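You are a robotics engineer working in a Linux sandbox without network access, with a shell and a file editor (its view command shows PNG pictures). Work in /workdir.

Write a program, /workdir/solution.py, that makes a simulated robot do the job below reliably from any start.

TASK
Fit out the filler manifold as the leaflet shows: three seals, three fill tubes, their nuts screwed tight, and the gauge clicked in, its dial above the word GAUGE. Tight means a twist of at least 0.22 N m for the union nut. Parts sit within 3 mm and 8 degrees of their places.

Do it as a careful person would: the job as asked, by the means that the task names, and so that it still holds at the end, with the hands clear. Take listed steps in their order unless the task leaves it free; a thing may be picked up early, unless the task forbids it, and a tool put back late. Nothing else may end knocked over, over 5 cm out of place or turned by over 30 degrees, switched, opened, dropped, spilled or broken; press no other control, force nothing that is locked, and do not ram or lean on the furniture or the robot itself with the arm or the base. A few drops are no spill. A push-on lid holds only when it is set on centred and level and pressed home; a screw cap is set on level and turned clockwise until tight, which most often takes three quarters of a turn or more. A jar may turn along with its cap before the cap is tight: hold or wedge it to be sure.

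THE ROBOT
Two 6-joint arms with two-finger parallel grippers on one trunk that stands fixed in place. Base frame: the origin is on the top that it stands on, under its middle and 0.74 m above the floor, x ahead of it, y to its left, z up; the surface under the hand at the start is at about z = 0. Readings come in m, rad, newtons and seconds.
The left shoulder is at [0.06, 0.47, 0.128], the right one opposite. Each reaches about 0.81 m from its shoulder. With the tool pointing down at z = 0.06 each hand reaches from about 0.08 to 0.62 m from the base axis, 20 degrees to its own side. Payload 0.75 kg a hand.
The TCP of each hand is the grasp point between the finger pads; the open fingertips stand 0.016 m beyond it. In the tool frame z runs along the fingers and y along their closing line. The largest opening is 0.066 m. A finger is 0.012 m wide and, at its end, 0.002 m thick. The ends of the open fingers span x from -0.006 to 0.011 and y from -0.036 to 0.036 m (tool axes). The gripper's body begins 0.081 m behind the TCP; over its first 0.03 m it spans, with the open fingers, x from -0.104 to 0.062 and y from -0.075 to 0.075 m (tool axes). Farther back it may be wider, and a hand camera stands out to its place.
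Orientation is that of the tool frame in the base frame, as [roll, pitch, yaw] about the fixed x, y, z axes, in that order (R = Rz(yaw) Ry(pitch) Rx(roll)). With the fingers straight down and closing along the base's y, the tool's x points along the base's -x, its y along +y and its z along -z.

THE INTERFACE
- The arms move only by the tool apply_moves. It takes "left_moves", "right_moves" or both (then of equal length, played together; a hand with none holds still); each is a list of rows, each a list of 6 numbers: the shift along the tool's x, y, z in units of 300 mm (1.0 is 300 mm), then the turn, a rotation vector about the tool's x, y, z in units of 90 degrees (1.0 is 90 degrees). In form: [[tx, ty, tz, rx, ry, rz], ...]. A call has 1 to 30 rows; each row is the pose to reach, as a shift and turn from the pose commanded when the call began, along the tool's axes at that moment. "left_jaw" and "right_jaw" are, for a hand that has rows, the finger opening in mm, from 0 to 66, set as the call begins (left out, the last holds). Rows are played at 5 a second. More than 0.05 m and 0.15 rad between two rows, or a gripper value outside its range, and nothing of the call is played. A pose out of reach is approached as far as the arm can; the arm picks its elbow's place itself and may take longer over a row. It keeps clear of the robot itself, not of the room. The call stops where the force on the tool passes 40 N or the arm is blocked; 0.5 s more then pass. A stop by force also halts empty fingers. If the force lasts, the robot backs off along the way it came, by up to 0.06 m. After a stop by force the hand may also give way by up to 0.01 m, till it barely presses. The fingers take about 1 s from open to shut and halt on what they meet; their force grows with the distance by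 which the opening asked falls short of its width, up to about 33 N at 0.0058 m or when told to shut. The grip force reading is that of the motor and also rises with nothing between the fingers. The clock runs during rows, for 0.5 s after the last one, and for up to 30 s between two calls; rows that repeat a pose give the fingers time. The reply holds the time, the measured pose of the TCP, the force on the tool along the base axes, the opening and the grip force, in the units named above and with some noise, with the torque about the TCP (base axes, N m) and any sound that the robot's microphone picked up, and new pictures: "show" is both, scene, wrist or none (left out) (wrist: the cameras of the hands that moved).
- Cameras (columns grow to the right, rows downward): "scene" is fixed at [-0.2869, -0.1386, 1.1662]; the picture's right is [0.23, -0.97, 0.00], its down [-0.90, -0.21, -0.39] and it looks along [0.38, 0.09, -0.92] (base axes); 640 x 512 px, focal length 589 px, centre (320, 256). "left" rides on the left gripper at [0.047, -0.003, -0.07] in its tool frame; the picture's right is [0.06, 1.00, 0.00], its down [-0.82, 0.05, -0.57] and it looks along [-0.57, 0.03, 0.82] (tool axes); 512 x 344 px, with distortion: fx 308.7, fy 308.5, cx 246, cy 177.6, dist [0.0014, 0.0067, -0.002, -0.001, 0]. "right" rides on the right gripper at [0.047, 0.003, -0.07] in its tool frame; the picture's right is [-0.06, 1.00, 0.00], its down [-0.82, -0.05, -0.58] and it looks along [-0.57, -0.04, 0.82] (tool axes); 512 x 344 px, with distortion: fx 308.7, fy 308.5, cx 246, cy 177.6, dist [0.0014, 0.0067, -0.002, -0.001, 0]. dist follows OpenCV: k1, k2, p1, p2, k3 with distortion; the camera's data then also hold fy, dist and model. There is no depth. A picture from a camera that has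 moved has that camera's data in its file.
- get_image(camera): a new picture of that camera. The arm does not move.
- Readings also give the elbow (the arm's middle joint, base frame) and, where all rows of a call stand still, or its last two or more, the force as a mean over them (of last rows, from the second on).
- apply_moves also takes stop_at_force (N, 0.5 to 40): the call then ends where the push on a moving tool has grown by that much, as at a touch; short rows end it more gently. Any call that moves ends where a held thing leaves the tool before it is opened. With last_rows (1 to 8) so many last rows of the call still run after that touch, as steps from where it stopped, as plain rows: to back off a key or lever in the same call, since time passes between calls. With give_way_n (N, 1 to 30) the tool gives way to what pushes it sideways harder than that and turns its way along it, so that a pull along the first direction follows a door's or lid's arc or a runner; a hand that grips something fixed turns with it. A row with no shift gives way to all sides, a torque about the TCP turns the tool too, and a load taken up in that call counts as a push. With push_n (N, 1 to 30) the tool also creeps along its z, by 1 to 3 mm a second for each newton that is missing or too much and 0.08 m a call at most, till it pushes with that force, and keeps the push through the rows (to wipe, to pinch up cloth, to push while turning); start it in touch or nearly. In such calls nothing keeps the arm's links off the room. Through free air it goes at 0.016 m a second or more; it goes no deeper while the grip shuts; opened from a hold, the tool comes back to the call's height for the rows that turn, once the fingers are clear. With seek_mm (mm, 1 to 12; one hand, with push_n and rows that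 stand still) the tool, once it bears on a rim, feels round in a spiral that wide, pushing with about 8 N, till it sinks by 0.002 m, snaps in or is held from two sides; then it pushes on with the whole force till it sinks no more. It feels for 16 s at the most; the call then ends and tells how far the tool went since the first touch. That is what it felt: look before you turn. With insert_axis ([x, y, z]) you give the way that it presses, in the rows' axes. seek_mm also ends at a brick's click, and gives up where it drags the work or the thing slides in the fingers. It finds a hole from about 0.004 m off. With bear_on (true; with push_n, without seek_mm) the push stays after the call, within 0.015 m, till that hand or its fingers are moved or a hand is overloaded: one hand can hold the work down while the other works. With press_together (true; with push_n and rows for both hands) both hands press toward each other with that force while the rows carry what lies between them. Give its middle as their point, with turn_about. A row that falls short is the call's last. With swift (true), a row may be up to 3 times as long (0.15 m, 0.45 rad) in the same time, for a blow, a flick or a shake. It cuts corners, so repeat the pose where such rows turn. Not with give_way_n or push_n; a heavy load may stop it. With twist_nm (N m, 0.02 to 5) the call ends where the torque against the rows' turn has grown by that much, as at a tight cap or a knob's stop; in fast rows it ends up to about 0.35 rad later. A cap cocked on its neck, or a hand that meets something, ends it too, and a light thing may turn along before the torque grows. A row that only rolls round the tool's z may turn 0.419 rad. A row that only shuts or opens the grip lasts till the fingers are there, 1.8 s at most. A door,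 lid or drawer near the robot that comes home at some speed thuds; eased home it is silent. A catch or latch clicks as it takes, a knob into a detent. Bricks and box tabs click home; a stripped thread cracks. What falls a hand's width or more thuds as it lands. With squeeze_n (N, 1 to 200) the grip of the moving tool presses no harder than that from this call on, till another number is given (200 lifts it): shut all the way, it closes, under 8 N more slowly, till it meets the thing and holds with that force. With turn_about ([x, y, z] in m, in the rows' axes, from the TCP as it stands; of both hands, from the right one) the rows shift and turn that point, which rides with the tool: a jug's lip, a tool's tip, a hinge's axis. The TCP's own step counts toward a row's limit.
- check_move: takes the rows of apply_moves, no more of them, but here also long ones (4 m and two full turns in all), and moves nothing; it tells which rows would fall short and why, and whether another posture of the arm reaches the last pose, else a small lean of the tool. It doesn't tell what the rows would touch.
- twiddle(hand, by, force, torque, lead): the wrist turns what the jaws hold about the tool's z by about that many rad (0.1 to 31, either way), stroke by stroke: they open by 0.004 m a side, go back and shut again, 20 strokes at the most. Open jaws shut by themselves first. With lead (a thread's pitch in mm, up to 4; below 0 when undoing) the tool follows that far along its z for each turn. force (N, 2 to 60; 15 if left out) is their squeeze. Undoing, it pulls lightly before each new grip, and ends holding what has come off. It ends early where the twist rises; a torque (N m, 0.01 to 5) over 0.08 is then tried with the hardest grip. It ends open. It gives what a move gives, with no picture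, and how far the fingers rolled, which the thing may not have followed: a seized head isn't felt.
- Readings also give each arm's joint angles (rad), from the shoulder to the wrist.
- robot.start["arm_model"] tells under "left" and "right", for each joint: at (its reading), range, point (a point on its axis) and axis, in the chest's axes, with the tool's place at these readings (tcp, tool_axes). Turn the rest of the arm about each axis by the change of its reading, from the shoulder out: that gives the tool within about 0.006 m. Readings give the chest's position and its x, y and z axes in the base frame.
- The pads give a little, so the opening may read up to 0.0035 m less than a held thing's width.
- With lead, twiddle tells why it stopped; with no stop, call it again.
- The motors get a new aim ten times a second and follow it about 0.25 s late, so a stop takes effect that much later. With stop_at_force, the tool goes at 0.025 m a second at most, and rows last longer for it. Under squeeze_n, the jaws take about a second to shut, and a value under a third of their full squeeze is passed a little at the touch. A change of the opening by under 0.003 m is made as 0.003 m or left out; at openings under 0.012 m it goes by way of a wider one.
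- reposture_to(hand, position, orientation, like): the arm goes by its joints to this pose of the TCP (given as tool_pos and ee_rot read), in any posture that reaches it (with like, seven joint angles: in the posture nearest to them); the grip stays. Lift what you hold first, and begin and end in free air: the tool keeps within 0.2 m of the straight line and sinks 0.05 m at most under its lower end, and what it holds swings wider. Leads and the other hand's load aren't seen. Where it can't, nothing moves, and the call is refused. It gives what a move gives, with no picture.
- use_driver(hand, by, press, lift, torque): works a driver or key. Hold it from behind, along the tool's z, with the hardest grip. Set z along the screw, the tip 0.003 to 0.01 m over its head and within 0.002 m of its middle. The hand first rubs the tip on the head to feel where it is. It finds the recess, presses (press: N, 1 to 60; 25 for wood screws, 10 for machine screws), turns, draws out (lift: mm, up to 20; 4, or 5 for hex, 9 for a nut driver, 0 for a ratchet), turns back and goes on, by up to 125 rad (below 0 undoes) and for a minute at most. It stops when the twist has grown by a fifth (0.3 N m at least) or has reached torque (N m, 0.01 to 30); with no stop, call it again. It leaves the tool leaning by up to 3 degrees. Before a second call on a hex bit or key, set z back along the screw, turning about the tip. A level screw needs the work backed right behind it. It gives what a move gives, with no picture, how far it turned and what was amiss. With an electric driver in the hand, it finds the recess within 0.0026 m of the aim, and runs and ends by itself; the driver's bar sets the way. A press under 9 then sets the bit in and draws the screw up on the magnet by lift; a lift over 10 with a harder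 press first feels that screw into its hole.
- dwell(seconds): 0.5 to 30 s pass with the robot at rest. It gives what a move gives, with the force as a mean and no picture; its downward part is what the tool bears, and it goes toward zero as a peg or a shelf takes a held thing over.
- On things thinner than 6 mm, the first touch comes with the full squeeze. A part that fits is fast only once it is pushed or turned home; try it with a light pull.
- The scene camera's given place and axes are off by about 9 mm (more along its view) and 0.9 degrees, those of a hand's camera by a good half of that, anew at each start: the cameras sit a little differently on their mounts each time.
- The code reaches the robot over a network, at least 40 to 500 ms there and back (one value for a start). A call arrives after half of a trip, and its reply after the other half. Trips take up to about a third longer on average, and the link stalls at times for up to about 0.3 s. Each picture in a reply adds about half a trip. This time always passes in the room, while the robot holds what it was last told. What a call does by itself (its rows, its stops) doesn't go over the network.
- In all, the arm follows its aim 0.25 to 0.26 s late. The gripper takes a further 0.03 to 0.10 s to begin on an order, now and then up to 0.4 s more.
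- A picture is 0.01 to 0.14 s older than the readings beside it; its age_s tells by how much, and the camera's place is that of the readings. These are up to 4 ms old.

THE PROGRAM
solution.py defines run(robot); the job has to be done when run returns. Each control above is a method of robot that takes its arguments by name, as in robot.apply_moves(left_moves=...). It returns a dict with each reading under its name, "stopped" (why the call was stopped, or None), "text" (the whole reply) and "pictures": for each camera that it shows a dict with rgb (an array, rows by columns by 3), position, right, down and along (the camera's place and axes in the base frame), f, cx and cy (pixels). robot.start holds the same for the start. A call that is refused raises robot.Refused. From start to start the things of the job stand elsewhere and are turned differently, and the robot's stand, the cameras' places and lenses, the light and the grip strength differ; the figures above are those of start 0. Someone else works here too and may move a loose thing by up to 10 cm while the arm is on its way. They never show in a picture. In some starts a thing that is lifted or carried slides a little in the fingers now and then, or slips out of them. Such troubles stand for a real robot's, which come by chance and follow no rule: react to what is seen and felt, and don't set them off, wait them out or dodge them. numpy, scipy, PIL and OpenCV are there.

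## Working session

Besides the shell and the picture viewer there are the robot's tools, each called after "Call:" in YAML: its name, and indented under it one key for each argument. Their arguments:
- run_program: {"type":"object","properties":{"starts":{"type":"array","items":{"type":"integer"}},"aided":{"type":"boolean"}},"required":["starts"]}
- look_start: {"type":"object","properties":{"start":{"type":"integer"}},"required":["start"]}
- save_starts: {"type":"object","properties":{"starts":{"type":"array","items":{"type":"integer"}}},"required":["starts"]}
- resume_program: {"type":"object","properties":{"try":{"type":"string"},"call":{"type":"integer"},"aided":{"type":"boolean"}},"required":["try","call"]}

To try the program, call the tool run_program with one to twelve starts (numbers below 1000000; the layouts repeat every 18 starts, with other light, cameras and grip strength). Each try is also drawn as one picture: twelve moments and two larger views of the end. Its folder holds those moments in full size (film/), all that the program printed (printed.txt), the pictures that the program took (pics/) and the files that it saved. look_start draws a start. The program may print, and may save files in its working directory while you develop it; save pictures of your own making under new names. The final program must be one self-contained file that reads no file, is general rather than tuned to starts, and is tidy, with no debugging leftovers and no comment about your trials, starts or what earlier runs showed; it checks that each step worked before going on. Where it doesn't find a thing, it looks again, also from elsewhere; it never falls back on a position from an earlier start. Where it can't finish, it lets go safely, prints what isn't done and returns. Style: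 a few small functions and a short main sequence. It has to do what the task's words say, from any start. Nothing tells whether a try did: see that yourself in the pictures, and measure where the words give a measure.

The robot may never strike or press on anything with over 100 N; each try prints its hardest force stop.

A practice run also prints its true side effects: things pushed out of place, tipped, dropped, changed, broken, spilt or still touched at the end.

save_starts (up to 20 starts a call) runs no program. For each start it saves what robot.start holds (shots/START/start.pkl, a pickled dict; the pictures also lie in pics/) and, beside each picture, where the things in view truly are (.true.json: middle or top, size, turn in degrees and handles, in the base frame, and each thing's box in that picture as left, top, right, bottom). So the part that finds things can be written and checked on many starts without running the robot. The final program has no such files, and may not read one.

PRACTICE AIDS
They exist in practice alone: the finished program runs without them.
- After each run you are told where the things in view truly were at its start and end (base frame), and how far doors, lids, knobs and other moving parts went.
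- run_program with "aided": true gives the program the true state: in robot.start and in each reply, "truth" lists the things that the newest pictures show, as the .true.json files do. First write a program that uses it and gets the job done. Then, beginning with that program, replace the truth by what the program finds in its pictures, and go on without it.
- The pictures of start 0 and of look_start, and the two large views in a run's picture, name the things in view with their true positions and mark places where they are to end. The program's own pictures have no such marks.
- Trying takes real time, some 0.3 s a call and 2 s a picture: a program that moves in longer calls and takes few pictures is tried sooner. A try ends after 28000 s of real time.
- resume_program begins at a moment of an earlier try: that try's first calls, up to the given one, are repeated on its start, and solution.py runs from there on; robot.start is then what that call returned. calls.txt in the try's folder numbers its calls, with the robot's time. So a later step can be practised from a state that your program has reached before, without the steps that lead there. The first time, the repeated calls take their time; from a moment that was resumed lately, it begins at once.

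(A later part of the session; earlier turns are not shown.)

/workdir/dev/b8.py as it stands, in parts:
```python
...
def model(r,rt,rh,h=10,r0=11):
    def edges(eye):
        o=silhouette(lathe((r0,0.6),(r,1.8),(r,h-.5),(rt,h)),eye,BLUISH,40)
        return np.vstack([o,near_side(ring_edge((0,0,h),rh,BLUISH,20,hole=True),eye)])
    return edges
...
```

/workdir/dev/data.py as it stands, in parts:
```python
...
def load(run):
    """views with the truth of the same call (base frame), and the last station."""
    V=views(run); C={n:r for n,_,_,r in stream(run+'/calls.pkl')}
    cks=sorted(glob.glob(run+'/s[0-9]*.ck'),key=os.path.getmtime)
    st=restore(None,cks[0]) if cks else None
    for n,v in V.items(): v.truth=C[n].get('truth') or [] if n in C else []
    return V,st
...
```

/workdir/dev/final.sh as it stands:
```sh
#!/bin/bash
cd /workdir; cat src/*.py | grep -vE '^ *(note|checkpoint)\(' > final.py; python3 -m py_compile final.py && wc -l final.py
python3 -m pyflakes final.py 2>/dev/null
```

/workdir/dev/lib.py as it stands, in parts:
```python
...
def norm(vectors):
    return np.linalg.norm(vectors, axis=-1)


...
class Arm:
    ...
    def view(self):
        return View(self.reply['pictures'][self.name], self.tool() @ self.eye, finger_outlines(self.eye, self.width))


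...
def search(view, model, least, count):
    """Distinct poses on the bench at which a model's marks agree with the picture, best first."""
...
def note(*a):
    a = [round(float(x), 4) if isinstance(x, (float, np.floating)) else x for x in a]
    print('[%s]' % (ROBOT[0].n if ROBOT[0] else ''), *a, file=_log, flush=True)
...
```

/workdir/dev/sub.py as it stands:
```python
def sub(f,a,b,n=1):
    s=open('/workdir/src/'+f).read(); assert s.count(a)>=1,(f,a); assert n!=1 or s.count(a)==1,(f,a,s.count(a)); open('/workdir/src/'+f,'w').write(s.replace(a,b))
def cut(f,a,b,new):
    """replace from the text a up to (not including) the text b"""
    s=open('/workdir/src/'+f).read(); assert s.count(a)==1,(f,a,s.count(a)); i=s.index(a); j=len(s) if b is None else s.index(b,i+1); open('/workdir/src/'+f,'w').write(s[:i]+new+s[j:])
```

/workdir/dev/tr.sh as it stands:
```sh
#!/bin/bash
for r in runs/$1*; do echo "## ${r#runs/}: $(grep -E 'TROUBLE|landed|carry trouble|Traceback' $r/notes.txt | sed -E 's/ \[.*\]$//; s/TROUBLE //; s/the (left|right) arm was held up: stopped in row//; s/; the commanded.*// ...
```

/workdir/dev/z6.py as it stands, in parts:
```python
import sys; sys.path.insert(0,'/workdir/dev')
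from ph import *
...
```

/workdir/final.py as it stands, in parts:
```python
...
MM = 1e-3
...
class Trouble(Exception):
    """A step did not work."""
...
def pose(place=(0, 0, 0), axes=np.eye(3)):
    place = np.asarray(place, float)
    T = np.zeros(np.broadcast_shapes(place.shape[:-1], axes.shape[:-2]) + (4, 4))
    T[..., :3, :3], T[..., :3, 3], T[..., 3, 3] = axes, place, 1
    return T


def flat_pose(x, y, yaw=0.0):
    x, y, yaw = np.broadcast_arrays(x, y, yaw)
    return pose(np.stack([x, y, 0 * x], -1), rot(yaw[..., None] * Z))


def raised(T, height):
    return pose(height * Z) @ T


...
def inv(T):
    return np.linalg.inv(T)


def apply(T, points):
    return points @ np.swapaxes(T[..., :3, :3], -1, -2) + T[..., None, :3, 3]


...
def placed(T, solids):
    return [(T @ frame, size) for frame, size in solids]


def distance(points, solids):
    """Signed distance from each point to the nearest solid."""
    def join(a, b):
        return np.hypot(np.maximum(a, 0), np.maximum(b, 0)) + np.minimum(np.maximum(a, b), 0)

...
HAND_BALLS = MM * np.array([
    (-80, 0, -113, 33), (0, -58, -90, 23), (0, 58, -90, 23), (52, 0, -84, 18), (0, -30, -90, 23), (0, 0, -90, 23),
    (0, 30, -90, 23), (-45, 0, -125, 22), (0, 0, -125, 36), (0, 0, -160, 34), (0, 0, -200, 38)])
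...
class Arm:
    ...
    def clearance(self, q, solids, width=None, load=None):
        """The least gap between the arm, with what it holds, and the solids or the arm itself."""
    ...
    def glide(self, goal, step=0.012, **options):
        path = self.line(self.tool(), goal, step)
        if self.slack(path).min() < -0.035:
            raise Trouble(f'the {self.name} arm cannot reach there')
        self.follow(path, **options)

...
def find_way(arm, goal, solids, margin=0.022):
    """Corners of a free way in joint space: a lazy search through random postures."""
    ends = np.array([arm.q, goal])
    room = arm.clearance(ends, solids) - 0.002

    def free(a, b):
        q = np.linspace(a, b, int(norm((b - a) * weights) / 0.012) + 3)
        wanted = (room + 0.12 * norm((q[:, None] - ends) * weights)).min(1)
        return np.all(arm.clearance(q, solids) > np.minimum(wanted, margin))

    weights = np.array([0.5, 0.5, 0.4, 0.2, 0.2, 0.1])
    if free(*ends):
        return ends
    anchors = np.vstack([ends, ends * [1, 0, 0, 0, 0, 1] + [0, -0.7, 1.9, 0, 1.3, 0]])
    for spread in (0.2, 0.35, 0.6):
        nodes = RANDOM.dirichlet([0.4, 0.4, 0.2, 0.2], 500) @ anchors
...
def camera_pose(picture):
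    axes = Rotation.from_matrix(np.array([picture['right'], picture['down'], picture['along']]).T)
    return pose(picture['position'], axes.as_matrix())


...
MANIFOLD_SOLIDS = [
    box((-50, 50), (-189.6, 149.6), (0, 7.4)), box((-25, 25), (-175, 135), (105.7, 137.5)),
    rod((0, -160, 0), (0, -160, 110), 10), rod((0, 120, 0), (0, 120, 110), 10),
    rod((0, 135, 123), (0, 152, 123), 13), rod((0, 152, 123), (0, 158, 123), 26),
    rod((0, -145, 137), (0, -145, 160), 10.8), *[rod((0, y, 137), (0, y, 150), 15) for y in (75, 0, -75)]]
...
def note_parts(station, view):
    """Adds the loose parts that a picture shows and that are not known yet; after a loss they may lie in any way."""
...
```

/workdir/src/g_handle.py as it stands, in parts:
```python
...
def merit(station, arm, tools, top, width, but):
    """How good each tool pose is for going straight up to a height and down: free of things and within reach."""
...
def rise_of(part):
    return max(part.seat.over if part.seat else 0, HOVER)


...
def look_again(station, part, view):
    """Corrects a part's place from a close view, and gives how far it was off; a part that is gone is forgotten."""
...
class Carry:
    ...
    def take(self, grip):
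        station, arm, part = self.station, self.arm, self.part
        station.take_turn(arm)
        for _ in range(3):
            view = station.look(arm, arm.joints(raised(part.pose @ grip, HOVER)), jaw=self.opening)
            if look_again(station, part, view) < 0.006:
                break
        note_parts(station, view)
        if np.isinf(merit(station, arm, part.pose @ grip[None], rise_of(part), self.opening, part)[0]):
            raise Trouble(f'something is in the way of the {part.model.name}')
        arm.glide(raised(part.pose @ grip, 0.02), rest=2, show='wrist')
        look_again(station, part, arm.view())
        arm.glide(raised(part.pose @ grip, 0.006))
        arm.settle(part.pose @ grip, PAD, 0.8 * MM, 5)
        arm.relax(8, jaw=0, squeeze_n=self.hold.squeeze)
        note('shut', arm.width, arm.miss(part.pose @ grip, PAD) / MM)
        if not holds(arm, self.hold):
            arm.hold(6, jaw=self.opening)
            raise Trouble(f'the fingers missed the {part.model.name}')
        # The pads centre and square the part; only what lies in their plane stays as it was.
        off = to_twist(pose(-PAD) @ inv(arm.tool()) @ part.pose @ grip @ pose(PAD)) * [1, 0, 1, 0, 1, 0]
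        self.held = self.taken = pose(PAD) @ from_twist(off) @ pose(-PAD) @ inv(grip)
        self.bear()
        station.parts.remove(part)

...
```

Call:
run_program:
  starts: [149,147]
  aided: true

```text
start 149: the program ran to its end; ended at 1120 s after 623 calls; force stops 0; side effects: none; picture: runs/044_start149/film.png
truly, at the start (base frame, m): tube seal middle [0.174, 0.348, 0.005], turned -164.0 degrees; fill tube middle [0.085, 0.21, 0.089], turned -90.0 degrees; tube seal middle [0.28, 0.066, 0.005], turned 155.0 degrees; fill tube middle [0.15, 0.21, 0.089], turned -90.0 degrees; tube seal middle [0.141, -0.354, 0.005], turned 21.0 degrees; fill tube middle [0.215, 0.21, 0.089], turned -90.0 degrees; union nut middle [0.234, -0.298, 0.012], turned -96.0 degrees; union nut middle [-0.039, -0.264, 0.012], turned -86.0 degrees; union nut middle [0.351, -0.114, 0.012], turned 110.0 degrees; pressure gauge middle [0.037, -0.254, 0.012], turned -176.0 degrees; leaflet middle [0.423, -0.48, 0.133], turned -88.0 degrees
truly, at the end (base frame, m): fill tube middle [0.16, 0.015, 0.105], turned -72.0 degrees; fill tube middle [0.16, -0.06, 0.105], turned -72.0 degrees; fill tube middle [0.16, -0.135, 0.105], turned -82.0 degrees; union nut middle [0.16, -0.135, 0.155], turned -95.0 degrees; union nut middle [0.16, -0.06, 0.155], turned -156.0 degrees; union nut middle [0.16, 0.015, 0.155], turned 111.0 degrees; pressure gauge middle [0.16, -0.205, 0.186], turned -90.0 degrees; leaflet middle [0.423, -0.48, 0.133], turned -88.0 degrees

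start 147: the program ran to its end; ended at 1259 s after 637 calls; force stops 0; side effects: none; picture: runs/044_start147/film.png
truly, at the start (base frame, m): tube seal middle [0.107, -0.157, 0.005], turned 21.0 degrees; fill tube middle [0.135, 0.21, 0.089], turned -90.0 degrees; tube seal middle [0.345, -0.229, 0.005], turned -107.0 degrees; fill tube middle [0.2, 0.21, 0.089], turned -90.0 degrees; tube seal middle [0.316, -0.184, 0.005], turned -174.0 degrees; fill tube middle [0.265, 0.21, 0.089], turned -90.0 degrees; union nut middle [0.097, -0.326, 0.012], turned 42.0 degrees; union nut middle [0.23, -0.323, 0.012], turned -173.0 degrees; union nut middle [0.024, -0.185, 0.012], turned -65.0 degrees; pressure gauge middle [0.307, -0.47, 0.018], turned 96.0 degrees; leaflet middle [0.499, -0.355, 0.133], turned -88.0 degrees
truly, at the end (base frame, m): fill tube middle [0.21, -0.135, 0.105], turned -142.0 degrees; fill tube middle [0.21, -0.059, 0.105], turned -134.0 degrees; fill tube middle [0.21, 0.015, 0.105], turned -96.0 degrees; union nut middle [0.21, -0.06, 0.155], turned -113.0 degrees; union nut middle [0.21, -0.135, 0.155], turned -157.0 degrees; union nut middle [0.21, 0.015, 0.155], turned -109.0 degrees; pressure gauge middle [0.21, -0.205, 0.186], turned -90.0 degrees; leaflet middle [0.499, -0.355, 0.133], turned -88.0 degrees
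```

```bash
cd /workdir; cp final.py solution.py; dev/tr.sh 044; cat runs/043_start149/pics/000_left.json | head -c 600; echo; python3 - <<'E'
import json,glob,os
import numpy as np
T={int(l.split()[0]):float(l.split()[1]) for l in open('runs/043_start149/calls.txt') if l[0].isdigit()}
out=[]
for f in sorted(glob.glob('runs/043_start149/pics/*.json')):
    d=json.load(open(f)); b=os.path.basename(f)[:-5]
    p=d.get('position') or d.get('pos')
    out.append(f"{b[:5]}({p[0]*1e3:.0f},{p[1]*1e3:.0f},{p[2]*1e3:.0f})")
print(' '.join(out))
E
head -3 runs/043_start149/calls.txt
```

```text
## 044_start147: [77] fit_seal the seal is not where it was;[565] fit_gauge something is in the way of the gauge;[576] fit_gauge  6 (right hand): the held thing left the tool;
## 044_start149: [74] fit_seal the seal is not where it was;[105] fit_seal no arm can carry the seal;
{"position": [0.3503, 0.4671, 0.3566], "right": [-0.0608, 0.9981, 0.0026], "down": [0.8253, 0.0487, 0.5625], "along": [0.5614, 0.0363, -0.8268], "f": 308.7, "cx": 246.0, "cy": 177.6, "fy": 308.5, "dist": [0.0014, 0.0067, -0.002, -0.001, 0], "model": "radial", "age_s": 0.04}
000_l(350,467,357) 000_r(233,-214,362) 000_s(-210,-317,1177) 005_l(92,35,448) 007_l(91,34,449) 008_l(91,34,449) 009_l(91,34,449) 011_l(129,-84,428) 012_l(182,-12,363) 017_l(245,153,392) 020_l(10,62,395) 023_l(190,-120,309) 025_l(238,40,439) 029_l(28,105,379) 031_l(266,-9,285) 032_l(262,126,395) 034_l(102,-16,287) 040_r(120,-274,448) 041_r(120,-274,447) 043_r(120,-274,447) 044_r(120,-274,447) 046_r(161,-8,358) 047_r(314,-193,392) 049_r(235,-153,419) 052_r(233,-212,428) 053_r(116,-345,381) 056_r(48,41,322) 061_r(116,-194,381) 062_r(-4,-248,372) 063_r(-4,-247,373) 066_r(114,-282,322) 069_r(196,-348,381) 070_r(202,-462,394) 071_l(252,302,352) 073_l(32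,199,444) 074_l(262,112,130) 076_l(258,110,111) 081_l(259,110,265) 083_l(154,64,261) 084_l(157,62,265) 096_l(157,60,282) 097_l(150,22,296) 100_l(184,349,150) 101_l(185,348,128) 106_l(187,350,280) 108_l(168,-123,278) 109_l(173,-117,282) 123_l(173,-120,292) 124_l(176,-117,298) 131_r(244,-441,213) 133_r(28,-263,215) 135_r(161,-215,214) 137_r(129,-356,141) 138_r(130,-328,143) 143_r(119,-255,132) 144_r(119,-256,110) 148_r(119,-254,262) 150_r(137,-16,262) 151_r(139,-20,266) 165_r(141,-21,279) 166_r(80,-101,259) 169_l(42,228,269) 171_l(41,229,251) 176_l(39,226,396) 177_l(208,-68,393) 178_l(135,-89,394) 205_l(141,-86,286) 210_r(231,157,276) 211_r(234,155,257) 217_r(231,154,406) 218_r(163,-126,406) 219_r(214,-78,405) 244_r(214,-75,294) 247_l(106,229,269) 248_l(106,230,251) 253_l(104,228,395) 255_l(192,34,394) 256_l(123,51,394) 281_l(124,49,284) 285_r(394,-99,127) 287_r(394,-101,109) 291_r(395,-102,294) 292_r(187,51,295) 306_r(189,49,277) 311_l(156,-26,280) 402_r(277,-298,128) 403_r(277,-299,110) 407_r(278,-297,292) 408_r(198,-110,293) 426_r(196,-112,276) 427_r(195,-104,279) 514_r(-77,-232,132) 515_r(-77,-230,110) 519_r(-79,-230,296) 520_r(154,-12,295) 536_r(153,-14,280) 539_r(190,-24,276) 625_r(201,-332,184) 628_r(28,-233,140) 629_r(28,-230,124) 633_r(29,-230,213) 636_r(278,-369,114) 649_r(282,-370,112) 652_r(282,-495,139) 653_r(282,-496,122) 658_r(283,-497,270) 659_r(154,-284,273) 679_r(158,-284,269) 681_r(93,-111,360) 683_r(197,-295,359)
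1 3.2 s apply_moves
2 7.8 s apply_moves
3 12.4 s apply_moves
```

```bash
cd /workdir; python3 - <<'E'
T=[float(l.split()[1]) for l in open('runs/043_start149/calls.txt') if l[0].isdigit()]
print(' '.join(f'{i+1}:{T[i]-T[i-1]:.1f}' for i in range(575,len(T))))
E
grep -n "press\|again\|plan" runs/044_start149/notes.txt | tail -12 | cut -c1-150
cat > solution.py <<'E'
def run(robot):
    print([l for l in robot.start['text'].split('\n') if not l.startswith(('left_j','right_j','chest'))])
E
```

```text
576:1.0 577:2.1 578:2.6 579:6.0 580:4.6 581:1.0 582:1.4 583:1.0 584:1.0 585:1.0 586:1.0 587:0.9 588:1.0 589:1.0 590:1.0 591:1.0 592:1.0 593:1.8 594:1.6 595:5.0 596:4.7 597:2.8 598:1.6 599:1.3 600:0.9 601:2.3 602:3.8 603:3.9 604:1.4 605:1.0 606:1.0 607:1.0 608:1.0 609:1.0 610:1.0 611:1.0 612:1.1 613:1.1 614:1.0 615:0.9 616:1.1 617:0.9 618:1.4 619:1.4 620:1.4 621:1.0 622:1.8 623:1.6 624:4.7 625:2.4 626:4.6 627:2.6 628:4.8
358:[566] plan gauge -0.5754 right pitch 35.8611 [1.666 0.291 2.088 0.054 1.359 0.009] [ 0.527  0.163  2.247 -0.234  1.623  2.9  ]
359:[566] plan gauge -0.5754 right pitch 35.8611 [1.666 0.291 2.088 0.054 1.359 0.009] [ 0.527  0.163  2.247 -0.234  1.623  2.9  ]
360:[566] plan gauge -0.5754 right pitch 35.8611 [1.666 0.291 2.088 0.054 1.359 0.009] [ 0.527  0.163  2.247 -0.234  1.623  2.9  ]
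361:[568] again gauge 0.8987 0.9697 [-2.56  -0.1    3.05  -0.207  2.006  3.881]
362:[569] again gauge 0.9714 0.999 [-0.456 -0.003  0.352 -0.212  0.574  0.612]
378:[591] plan gauge -0.2375 right pitch -37.9881 [-0.215 -0.087  2.392  0.336  1.427 -2.797] [ 0.958 -0.628  2.342  0.495  0.881 -0.81 ]
379:[591] plan gauge -0.2375 right pitch -37.9881 [-0.215 -0.087  2.392  0.336  1.427 -2.797] [ 0.958 -0.628  2.342  0.495  0.881 -0.81 ]
380:[594] again gauge 0.925 1 [-2.192 -0.732 -0.448  8.309 -0.436 -0.034]
381:[595] again gauge 0.898 1 [ 0.619 -1.195  0.098 -6.295  2.005  0.016]
397:[612] press 8 [-0.124 -0.479  1.761] [2.5, 5.0, 6.5]
398:[613] press 13 [-0.224 -0.578  1.563] [2.8, 3.2, 16.1]
400:[614] press 18 [-0.542 -0.814  0.466] [1.9, 1.5, 23.7]
```

Call:
resume_program:
  try: "043_start149"
  call: 300

```text
start 149: the program ran to its end; ended at 626 s after 0 calls; force stops 7, the hardest at 55 N; side effects: none; picture: runs/045_start149/film.png
truly, at the start (base frame, m): tube seal middle [0.174, 0.348, 0.005], turned -164.0 degrees; fill tube middle [0.085, 0.21, 0.089], turned -90.0 degrees; tube seal middle [0.28, 0.066, 0.005], turned 155.0 degrees; fill tube middle [0.15, 0.21, 0.089], turned -90.0 degrees; tube seal middle [0.141, -0.354, 0.005], turned 21.0 degrees; fill tube middle [0.215, 0.21, 0.089], turned -90.0 degrees; union nut middle [0.234, -0.298, 0.012], turned -96.0 degrees; union nut middle [-0.039, -0.264, 0.012], turned -86.0 degrees; union nut middle [0.351, -0.114, 0.012], turned 110.0 degrees; pressure gauge middle [0.037, -0.254, 0.012], turned -176.0 degrees; leaflet middle [0.423, -0.48, 0.133], turned -88.0 degrees
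truly, at the end (base frame, m): tube seal middle [0.204, 0.308, 0.005], turned -152.0 degrees; fill tube middle [0.085, 0.21, 0.089], turned -90.0 degrees; tube seal middle [0.159, 0.016, 0.155], turned 138.0 degrees; fill tube middle [0.147, 0.206, 0.089], turned -82.0 degrees; tube seal middle [0.153, -0.06, 0.156], turned 33.0 degrees; fill tube middle [0.212, 0.208, 0.089], turned -90.0 degrees; union nut middle [0.234, -0.298, 0.012], turned -96.0 degrees; union nut middle [-0.039, -0.264, 0.012], turned -86.0 degrees; union nut middle [0.356, -0.109, 0.012], turned 109.0 degrees; pressure gauge middle [0.037, -0.254, 0.012], turned -176.0 degrees; leaflet middle [0.423, -0.48, 0.133], turned -88.0 degrees
['t: 626.1', 'left_tool_pos: [0.4201, 0.2602, 0.184]', 'left_ee_rot: [-2.679, -0.162, -2.927]', 'left_ft_force: [-7.8, 2.0, -2.0]', 'left_wrist_torque: [-0.03, -0.12, 0.06]', 'left_grip_width: 0.0', 'left_grip_force: 0.0', 'left_elbow: [0.1489, 0.442, 0.4189]', 'right_tool_pos: [0.2788, -0.4622, 0.3539]', 'right_ee_rot: [3.082, 0.122, -3.091]', 'right_ft_force: [0.4, 0.0, 1.2]', 'right_wrist_torque: [0.0, -0.03, 0.0]', 'right_grip_width: 0.0522', 'right_grip_force: 0.1', 'right_elbow: [-0.0161, -0.4678, 0.424]', "left joints allow a turn about the tool's z of: [3.491, -2.618]", 'stops so far: 7, the hardest at 55 N']
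```

```bash
cd /workdir; cp final.py solution.py; cmp solution.py dev/final_042.py && cmp solution.py runs/043_start149/solution.py && echo "solution.py = the program of runs 042/043"; python3 - <<'E'
T=[0]+[float(l.split()[1]) for l in open('runs/043_start149/calls.txt') if l[0].isdigit()]
print(' '.join(f'{i}:{T[i]-T[i-1]:.1f}' for i in range(1,150)))
E
cat dev/mont.py; grep -n "TEXT" runs/04[014]_*/notes.txt | grep -i "force\|N\b" | cut -c1-220 | head
```

```text
solution.py = the program of runs 042/043
1:3.2 2:4.6 3:4.6 4:0.8 5:2.2 6:2.1 7:2.8 8:2.9 9:2.4 10:5.0 11:4.6 12:2.6 13:5.0 14:1.4 15:4.9 16:1.0 17:2.7 18:4.9 19:4.6 20:1.9 21:4.3 22:2.7 23:3.9 24:4.9 25:1.5 26:4.6 27:4.4 28:2.3 29:2.2 30:2.9 31:4.1 32:3.4 33:2.5 34:4.9 35:2.6 36:3.9 37:5.0 38:2.3 39:5.0 40:4.6 41:1.8 42:4.5 43:1.6 44:5.0 45:1.9 46:5.1 47:2.2 48:5.1 49:3.7 50:6.2 51:12.6 52:1.6 53:1.2 54:1.0 55:1.1 56:2.1 57:3.8 58:1.9 59:1.2 60:1.4 61:1.1 62:1.0 63:0.9 64:1.1 65:1.0 66:0.9 67:1.1 68:0.9 69:1.9 70:1.6 71:3.8 72:5.4 73:3.0 74:1.5 75:1.3 76:1.2 77:1.0 78:2.2 79:3.8 80:4.7 81:1.2 82:1.3 83:1.1 84:1.0 85:1.0 86:1.0 87:1.0 88:1.0 89:1.0 90:1.0 91:1.0 92:0.9 93:1.8 94:1.6 95:1.5 96:2.4 97:1.4 98:4.6 99:1.8 100:4.6 101:1.3 102:4.7 103:3.1 104:3.1 105:6.4 106:2.8 107:1.3 108:1.9 109:1.4 110:4.9 111:1.4 112:1.6 113:1.2 114:1.0 115:2.2 116:3.8 117:2.7 118:1.2 119:1.3 120:1.0 121:1.0 122:1.0 123:1.0 124:1.0 125:1.0 126:1.1 127:1.0 128:1.0 129:1.0 130:1.8 131:1.5 132:4.1 133:5.1 134:4.6 135:3.4 136:1.5 137:1.3 138:0.9 139:1.0 140:2.2 141:3.6 142:4.0 143:1.9 144:1.1 145:0.9 146:1.0 147:1.0 148:1.0 149:1.0
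import sys,cv2,numpy as np,glob,os
def mont(files,out,cols=3,flip=True,scale=1.0,crop=None):
    ims=[]
    for f in files:
        im=cv2.imread(f) if isinstance(f,str) else f
        if crop: im=im[crop[1]:crop[3],crop[0]:crop[2]]
        if flip and isinstance(f,str) and 'scene' not in f: im=im[::-1,::-1].copy()
        if isinstance(f,str) and 'scene' in f and not crop: im=cv2.resize(im,(430,344)); im=np.pad(im,((0,0),(0,82),(0,0)))
        if scale!=1: im=cv2.resize(im,None,fx=scale,fy=scale,interpolation=cv2.INTER_CUBIC)
        im=im.copy()
        if isinstance(f,str): cv2.putText(im,os.path.basename(f)[:-4],(5,15),0,0.5,(0,255,255),1)
        ims.append(im)
    while len(ims)%cols: ims.append(np.zeros_like(ims[0]))
    cv2.imwrite(out,np.vstack([np.hstack(ims[i:i+cols]) for i in range(0,len(ims),cols)]))
if __name__=='__main__':
    d=sys.argv[1]; cols=int(sys.argv[2]); sc=float(sys.argv[3])
    fs=[]
    for n in sys.argv[4:]:
        g=sorted(glob.glob(f'{d}/pics/{n}*.png')); fs+=g
    mont(fs,'v/m.png',cols,scale=sc)
runs/040_start112/notes.txt:349:[562] apply_moves TEXT ['stopped in row 6 (right hand): the held thing left the tool; the commanded pose is now the measured one'] stopped in row 6 (right hand): the held thing left the to
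runs/041_start120/notes.txt:238:[242] apply_moves TEXT ['stopped in row 6 (left hand): the held thing left the tool; the commanded pose is now the measured one'] stopped in row 6 (left hand): the held thing left the tool
runs/041_start128/notes.txt:193:[194] apply_moves TEXT ['stopped in row 8 (left hand): the held thing left the tool; the commanded pose is now the measured one'] stopped in row 8 (left hand): the held thing left the tool
runs/044_start147/notes.txt:378:[575] apply_moves TEXT ['stopped in row 6 (right hand): the held thing left the tool; the commanded pose is now the measured one'] stopped in row 6 (right hand): the held thing left the to
```

```bash
cd /workdir; for n in 056 061 062 063 066 069; do python3 -c "
import json;d=json.load(open('runs/043_start149/pics/${n}_right.json'));print('$n',d['position'],d['along'],d['down'])"; done; python3 dev/mont.py runs/043_start149 3 0.8 056 061 062 063 066 069
```

```text
056 [0.0482, 0.0414, 0.3217] [0.5893, -0.3485, -0.7289] [0.6141, -0.393, 0.6844]
061 [0.1159, -0.1941, 0.3811] [0.0553, 0.4413, -0.8957] [-0.2743, -0.8558, -0.4386]
062 [-0.0036, -0.2476, 0.3723] [0.3395, 0.198, -0.9196] [-0.8421, -0.3717, -0.3909]
063 [-0.0037, -0.2474, 0.3728] [0.3352, 0.199, -0.9209] [-0.8441, -0.3709, -0.3873]
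066 [0.1142, -0.2817, 0.3216] [0.2481, 0.6876, -0.6823] [0.2917, 0.6186, 0.7295]
069 [0.1957, -0.348, 0.3808] [-0.0825, 0.4383, -0.8951] [0.1148, -0.888, -0.4454]
```

View /workdir/v/m.png

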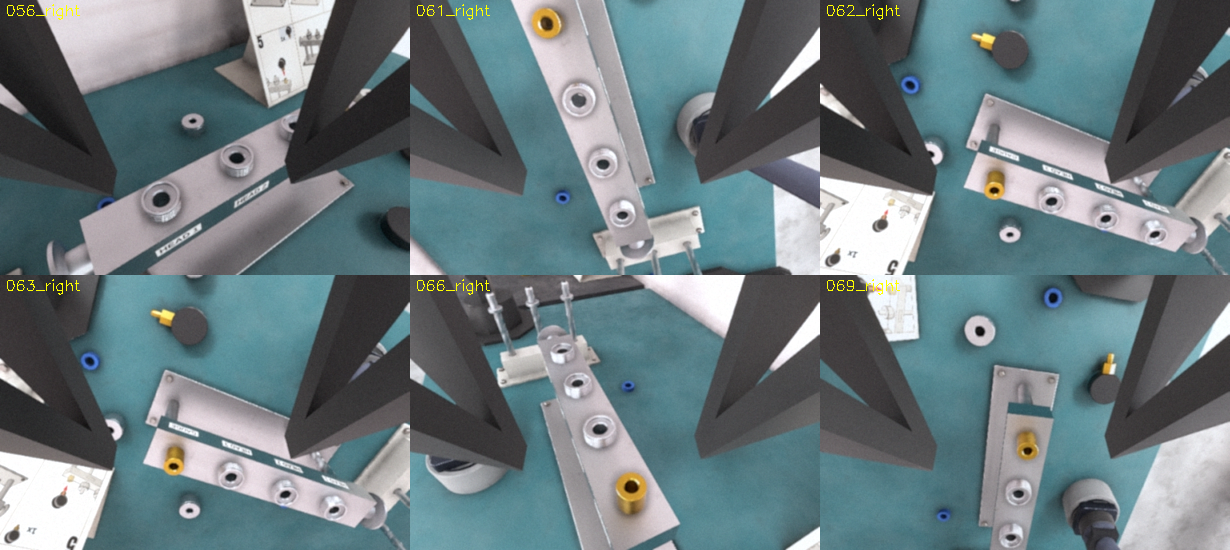

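```bash
cd /workdir; for n in 135 137 138 143 144; do python3 -c "
import json;d=json.load(open('runs/043_start149/pics/${n}_right.json'));print('$n',d['position'],d['along'],d['down'])"; done; python3 dev/mont.py runs/043_start149 3 0.8 133 135 137 138 143 144; sed -n '/the seal of head 2/,/CHECKPOINT s4/p' runs/044_start149/notes.txt | grep -v "  lie\|settle" | cut -c1-190 | head -20
```

```text
135 [0.1609, -0.2153, 0.2145] [-0.1689, -0.6661, -0.7265] [-0.1432, -0.7126, 0.6868]
137 [0.1294, -0.3558, 0.1408] [0.1418, 0.1594, -0.9769] [0.6705, 0.7106, 0.2133]
138 [0.1297, -0.3281, 0.1426] [0.1263, 0.1597, -0.979] [0.6504, 0.7318, 0.2033]
143 [0.119, -0.2553, 0.1324] [0.144, -0.5267, -0.8377] [0.2227, -0.8075, 0.5461]
144 [0.119, -0.2558, 0.1104] [0.1437, -0.5313, -0.835] [0.224, -0.8043, 0.5504]
[105] ===== the seal of head 2
[105] TROUBLE fit_seal no arm can carry the seal
[115] examined seal 0.9386 (array([ 137.041, -354.402,    5.879]), array([-0.004,  0.003,  1.   ])) ([0.141, -0.354, 0.005], 0, 21.0)
[115] plan seal -1.7143 right pitch 23.9733 [ 0.937 -0.094  2.535  0.059  1.091  0.033] [1.138 0.319 1.395 0.411 1.578 1.109]
[115] plan seal -1.7143 right pitch 23.9733 [ 0.937 -0.094  2.535  0.059  1.091  0.033] [1.138 0.319 1.395 0.411 1.578 1.109]
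[117] again seal 1.0 1.0 [-0.482 -0.074 -0.076  0.    -0.     0.   ]
[118] again seal 1.0 1.0 [-0.45   0.012 -0.249 -0.    -0.     0.   ]
[121] shut 0.0237 [0.418 0.627 0.538]
[122] in hand [1.0] [-0.374 -0.047  0.38   0.343 -4.054 -0.339] w 0.0237 TRUE (array([ 0.7, -0.2, -1.2]), 0) 
[123] in hand [0.9] [-0.471 -0.004  0.106  0.789 -2.089 -0.628] w 0.0237 TRUE (array([ 2.7,  0.1, -0.2]), 0) 
[123] drift 0.5942 [ 0.082 -0.001 -0.012]
[137] drift 0.7195 [ 0.069 -0.023 -0.004]
[137] drift 0.7284 [-0.002 -0.644 -0.038]
[137] seated? 0.9861 [ 0.205  0.51   0.136 -9.327 17.53  -0.   ] ([0.16, -0.061, 0.153], 0, -29.0)
[137] CHECKPOINT s4
```

View /workdir/v/m.png

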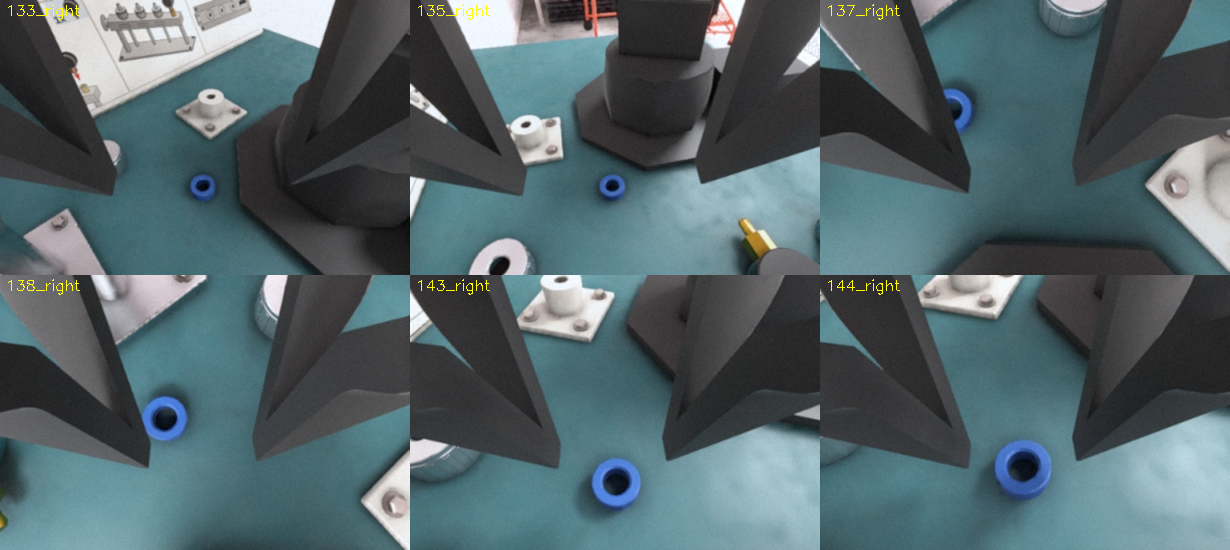

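```bash
cd /workdir; python3 - <<'E'
import json, numpy as np
from final import *
from final import camera_pose
P=lambda n: json.load(open(f'runs/043_start149/pics/{n}_right.json'))
ax=np.array([[-0.06,1,0],[-0.82,-0.05,-0.58],[-0.57,-0.04,0.82]]).T
eye=pose((0.047,0.003,-0.07),Rotation.from_matrix(ax).as_matrix())
sol=placed(flat_pose(0.16,-0.06,0),MANIFOLD_SOLIDS)
for n in ('137','138','143'):
    T=camera_pose(P(n))@inv(eye)
    print(n,'tcp',(T[:3,3]/MM).round(),'gap hand-manifold mm',((distance(apply(T,HAND_BALLS[:,:3]),sol)-HAND_BALLS[:,3])/MM).min().round(1))
E
python3 - <<'E'
import sys; sys.path.insert(0,'/workdir/dev')
from sub import *
cut('g_handle.py','''            if look_again(station, part, view) < 0.006:''','''        arm.glide(raised(part.pose @ grip, 0.02)''','''            moved = look_again(station, part, view)
            note_parts(station, view)
            if np.isinf(merit(station, arm, part.pose @ grip[None], rise_of(part), self.opening, part)[0]):
                raise Trouble(f'something is in the way of the {part.model.name}')
            if moved < 0.006:
                break
''')
sub('b_arm.py','''    room = arm.clearance(ends, solids) - 0.002
''','''    room = arm.clearance(ends, solids) - 0.002
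    note('tight goal', room[1] / MM + 2) if room[1] < 0.002 else 0
    if room[1] < -0.004:
        raise Trouble(f'the {arm.name} arm has no room where it is to go')
''')
E
sed -n '/def take(self/,/arm.relax(8/p' src/g_handle.py; dev/build.sh full
```

```text
137 tcp [ 140. -343.   58.] gap hand-manifold mm 5.2
138 tcp [ 139. -316.   60.] gap hand-manifold mm -3.5
143 tcp [ 131. -298.   61.] gap hand-manifold mm 10.0
    def take(self, grip):
        station, arm, part = self.station, self.arm, self.part
        station.take_turn(arm)
        for _ in range(3):
            view = station.look(arm, arm.joints(raised(part.pose @ grip, HOVER)), jaw=self.opening)
            moved = look_again(station, part, view)
            note_parts(station, view)
            if np.isinf(merit(station, arm, part.pose @ grip[None], rise_of(part), self.opening, part)[0]):
                raise Trouble(f'something is in the way of the {part.model.name}')
            if moved < 0.006:
                break
        arm.glide(raised(part.pose @ grip, 0.02), rest=2, show='wrist')
        look_again(station, part, arm.view())
        arm.glide(raised(part.pose @ grip, 0.006))
        arm.settle(part.pose @ grip, PAD, 0.8 * MM, 5)
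        arm.relax(8, jaw=0, squeeze_n=self.hold.squeeze)
1995 solution.py
```

```bash
cd /workdir; python3 - <<'E'
import glob,re,numpy as np
R={}
for f in glob.glob('runs/03[6-9]_*/notes.txt')+glob.glob('runs/04[01]_*/notes.txt')+glob.glob('runs/044_*/notes.txt'):
    L=[l for l in open(f) if re.search(r'\] (again|shut)',l)]
    for a,b in zip(L,L[1:]):
        if ' shut' in b and ' again' in a:
            v=np.array(re.search(r'\[([^\[\]]*)\]\s*$',a).group(1).split(),float)
            R.setdefault(a.split()[2],[]).append((np.linalg.norm(v[:3]),f.split('/')[1]))
for k,v in R.items(): print(k,len(v),[(round(a,1),b) for a,b in sorted(v)[-3:]])
E
python3 - <<'E'
import sys; sys.path.insert(0,'/workdir/dev')
from sub import *
sub('g_handle.py','''        look_again(station, part, arm.view())
''','''        if look_again(station, part, arm.view()) > 0.006:
            raise Trouble(f'the {part.model.name} has moved')
''')
E
dev/build.sh full; dev/final.sh
```

```text
seal 739 [(np.float64(3.5), '041_start114'), (np.float64(3.5), '036_start77'), (np.float64(3.8), '040_start114')]
tube 149 [(np.float64(0.7), '037_start90'), (np.float64(0.8), '036_start68'), (np.float64(0.8), '040_start111')]
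nut 149 [(np.float64(0.7), '041_start120'), (np.float64(0.7), '040_start112'), (np.float64(0.8), '037_start83')]
gauge 108 [(np.float64(2.1), '044_start147'), (np.float64(2.4), '037_start84'), (np.float64(5.5), '041_start132')]
1996 solution.py
1866 final.py
```

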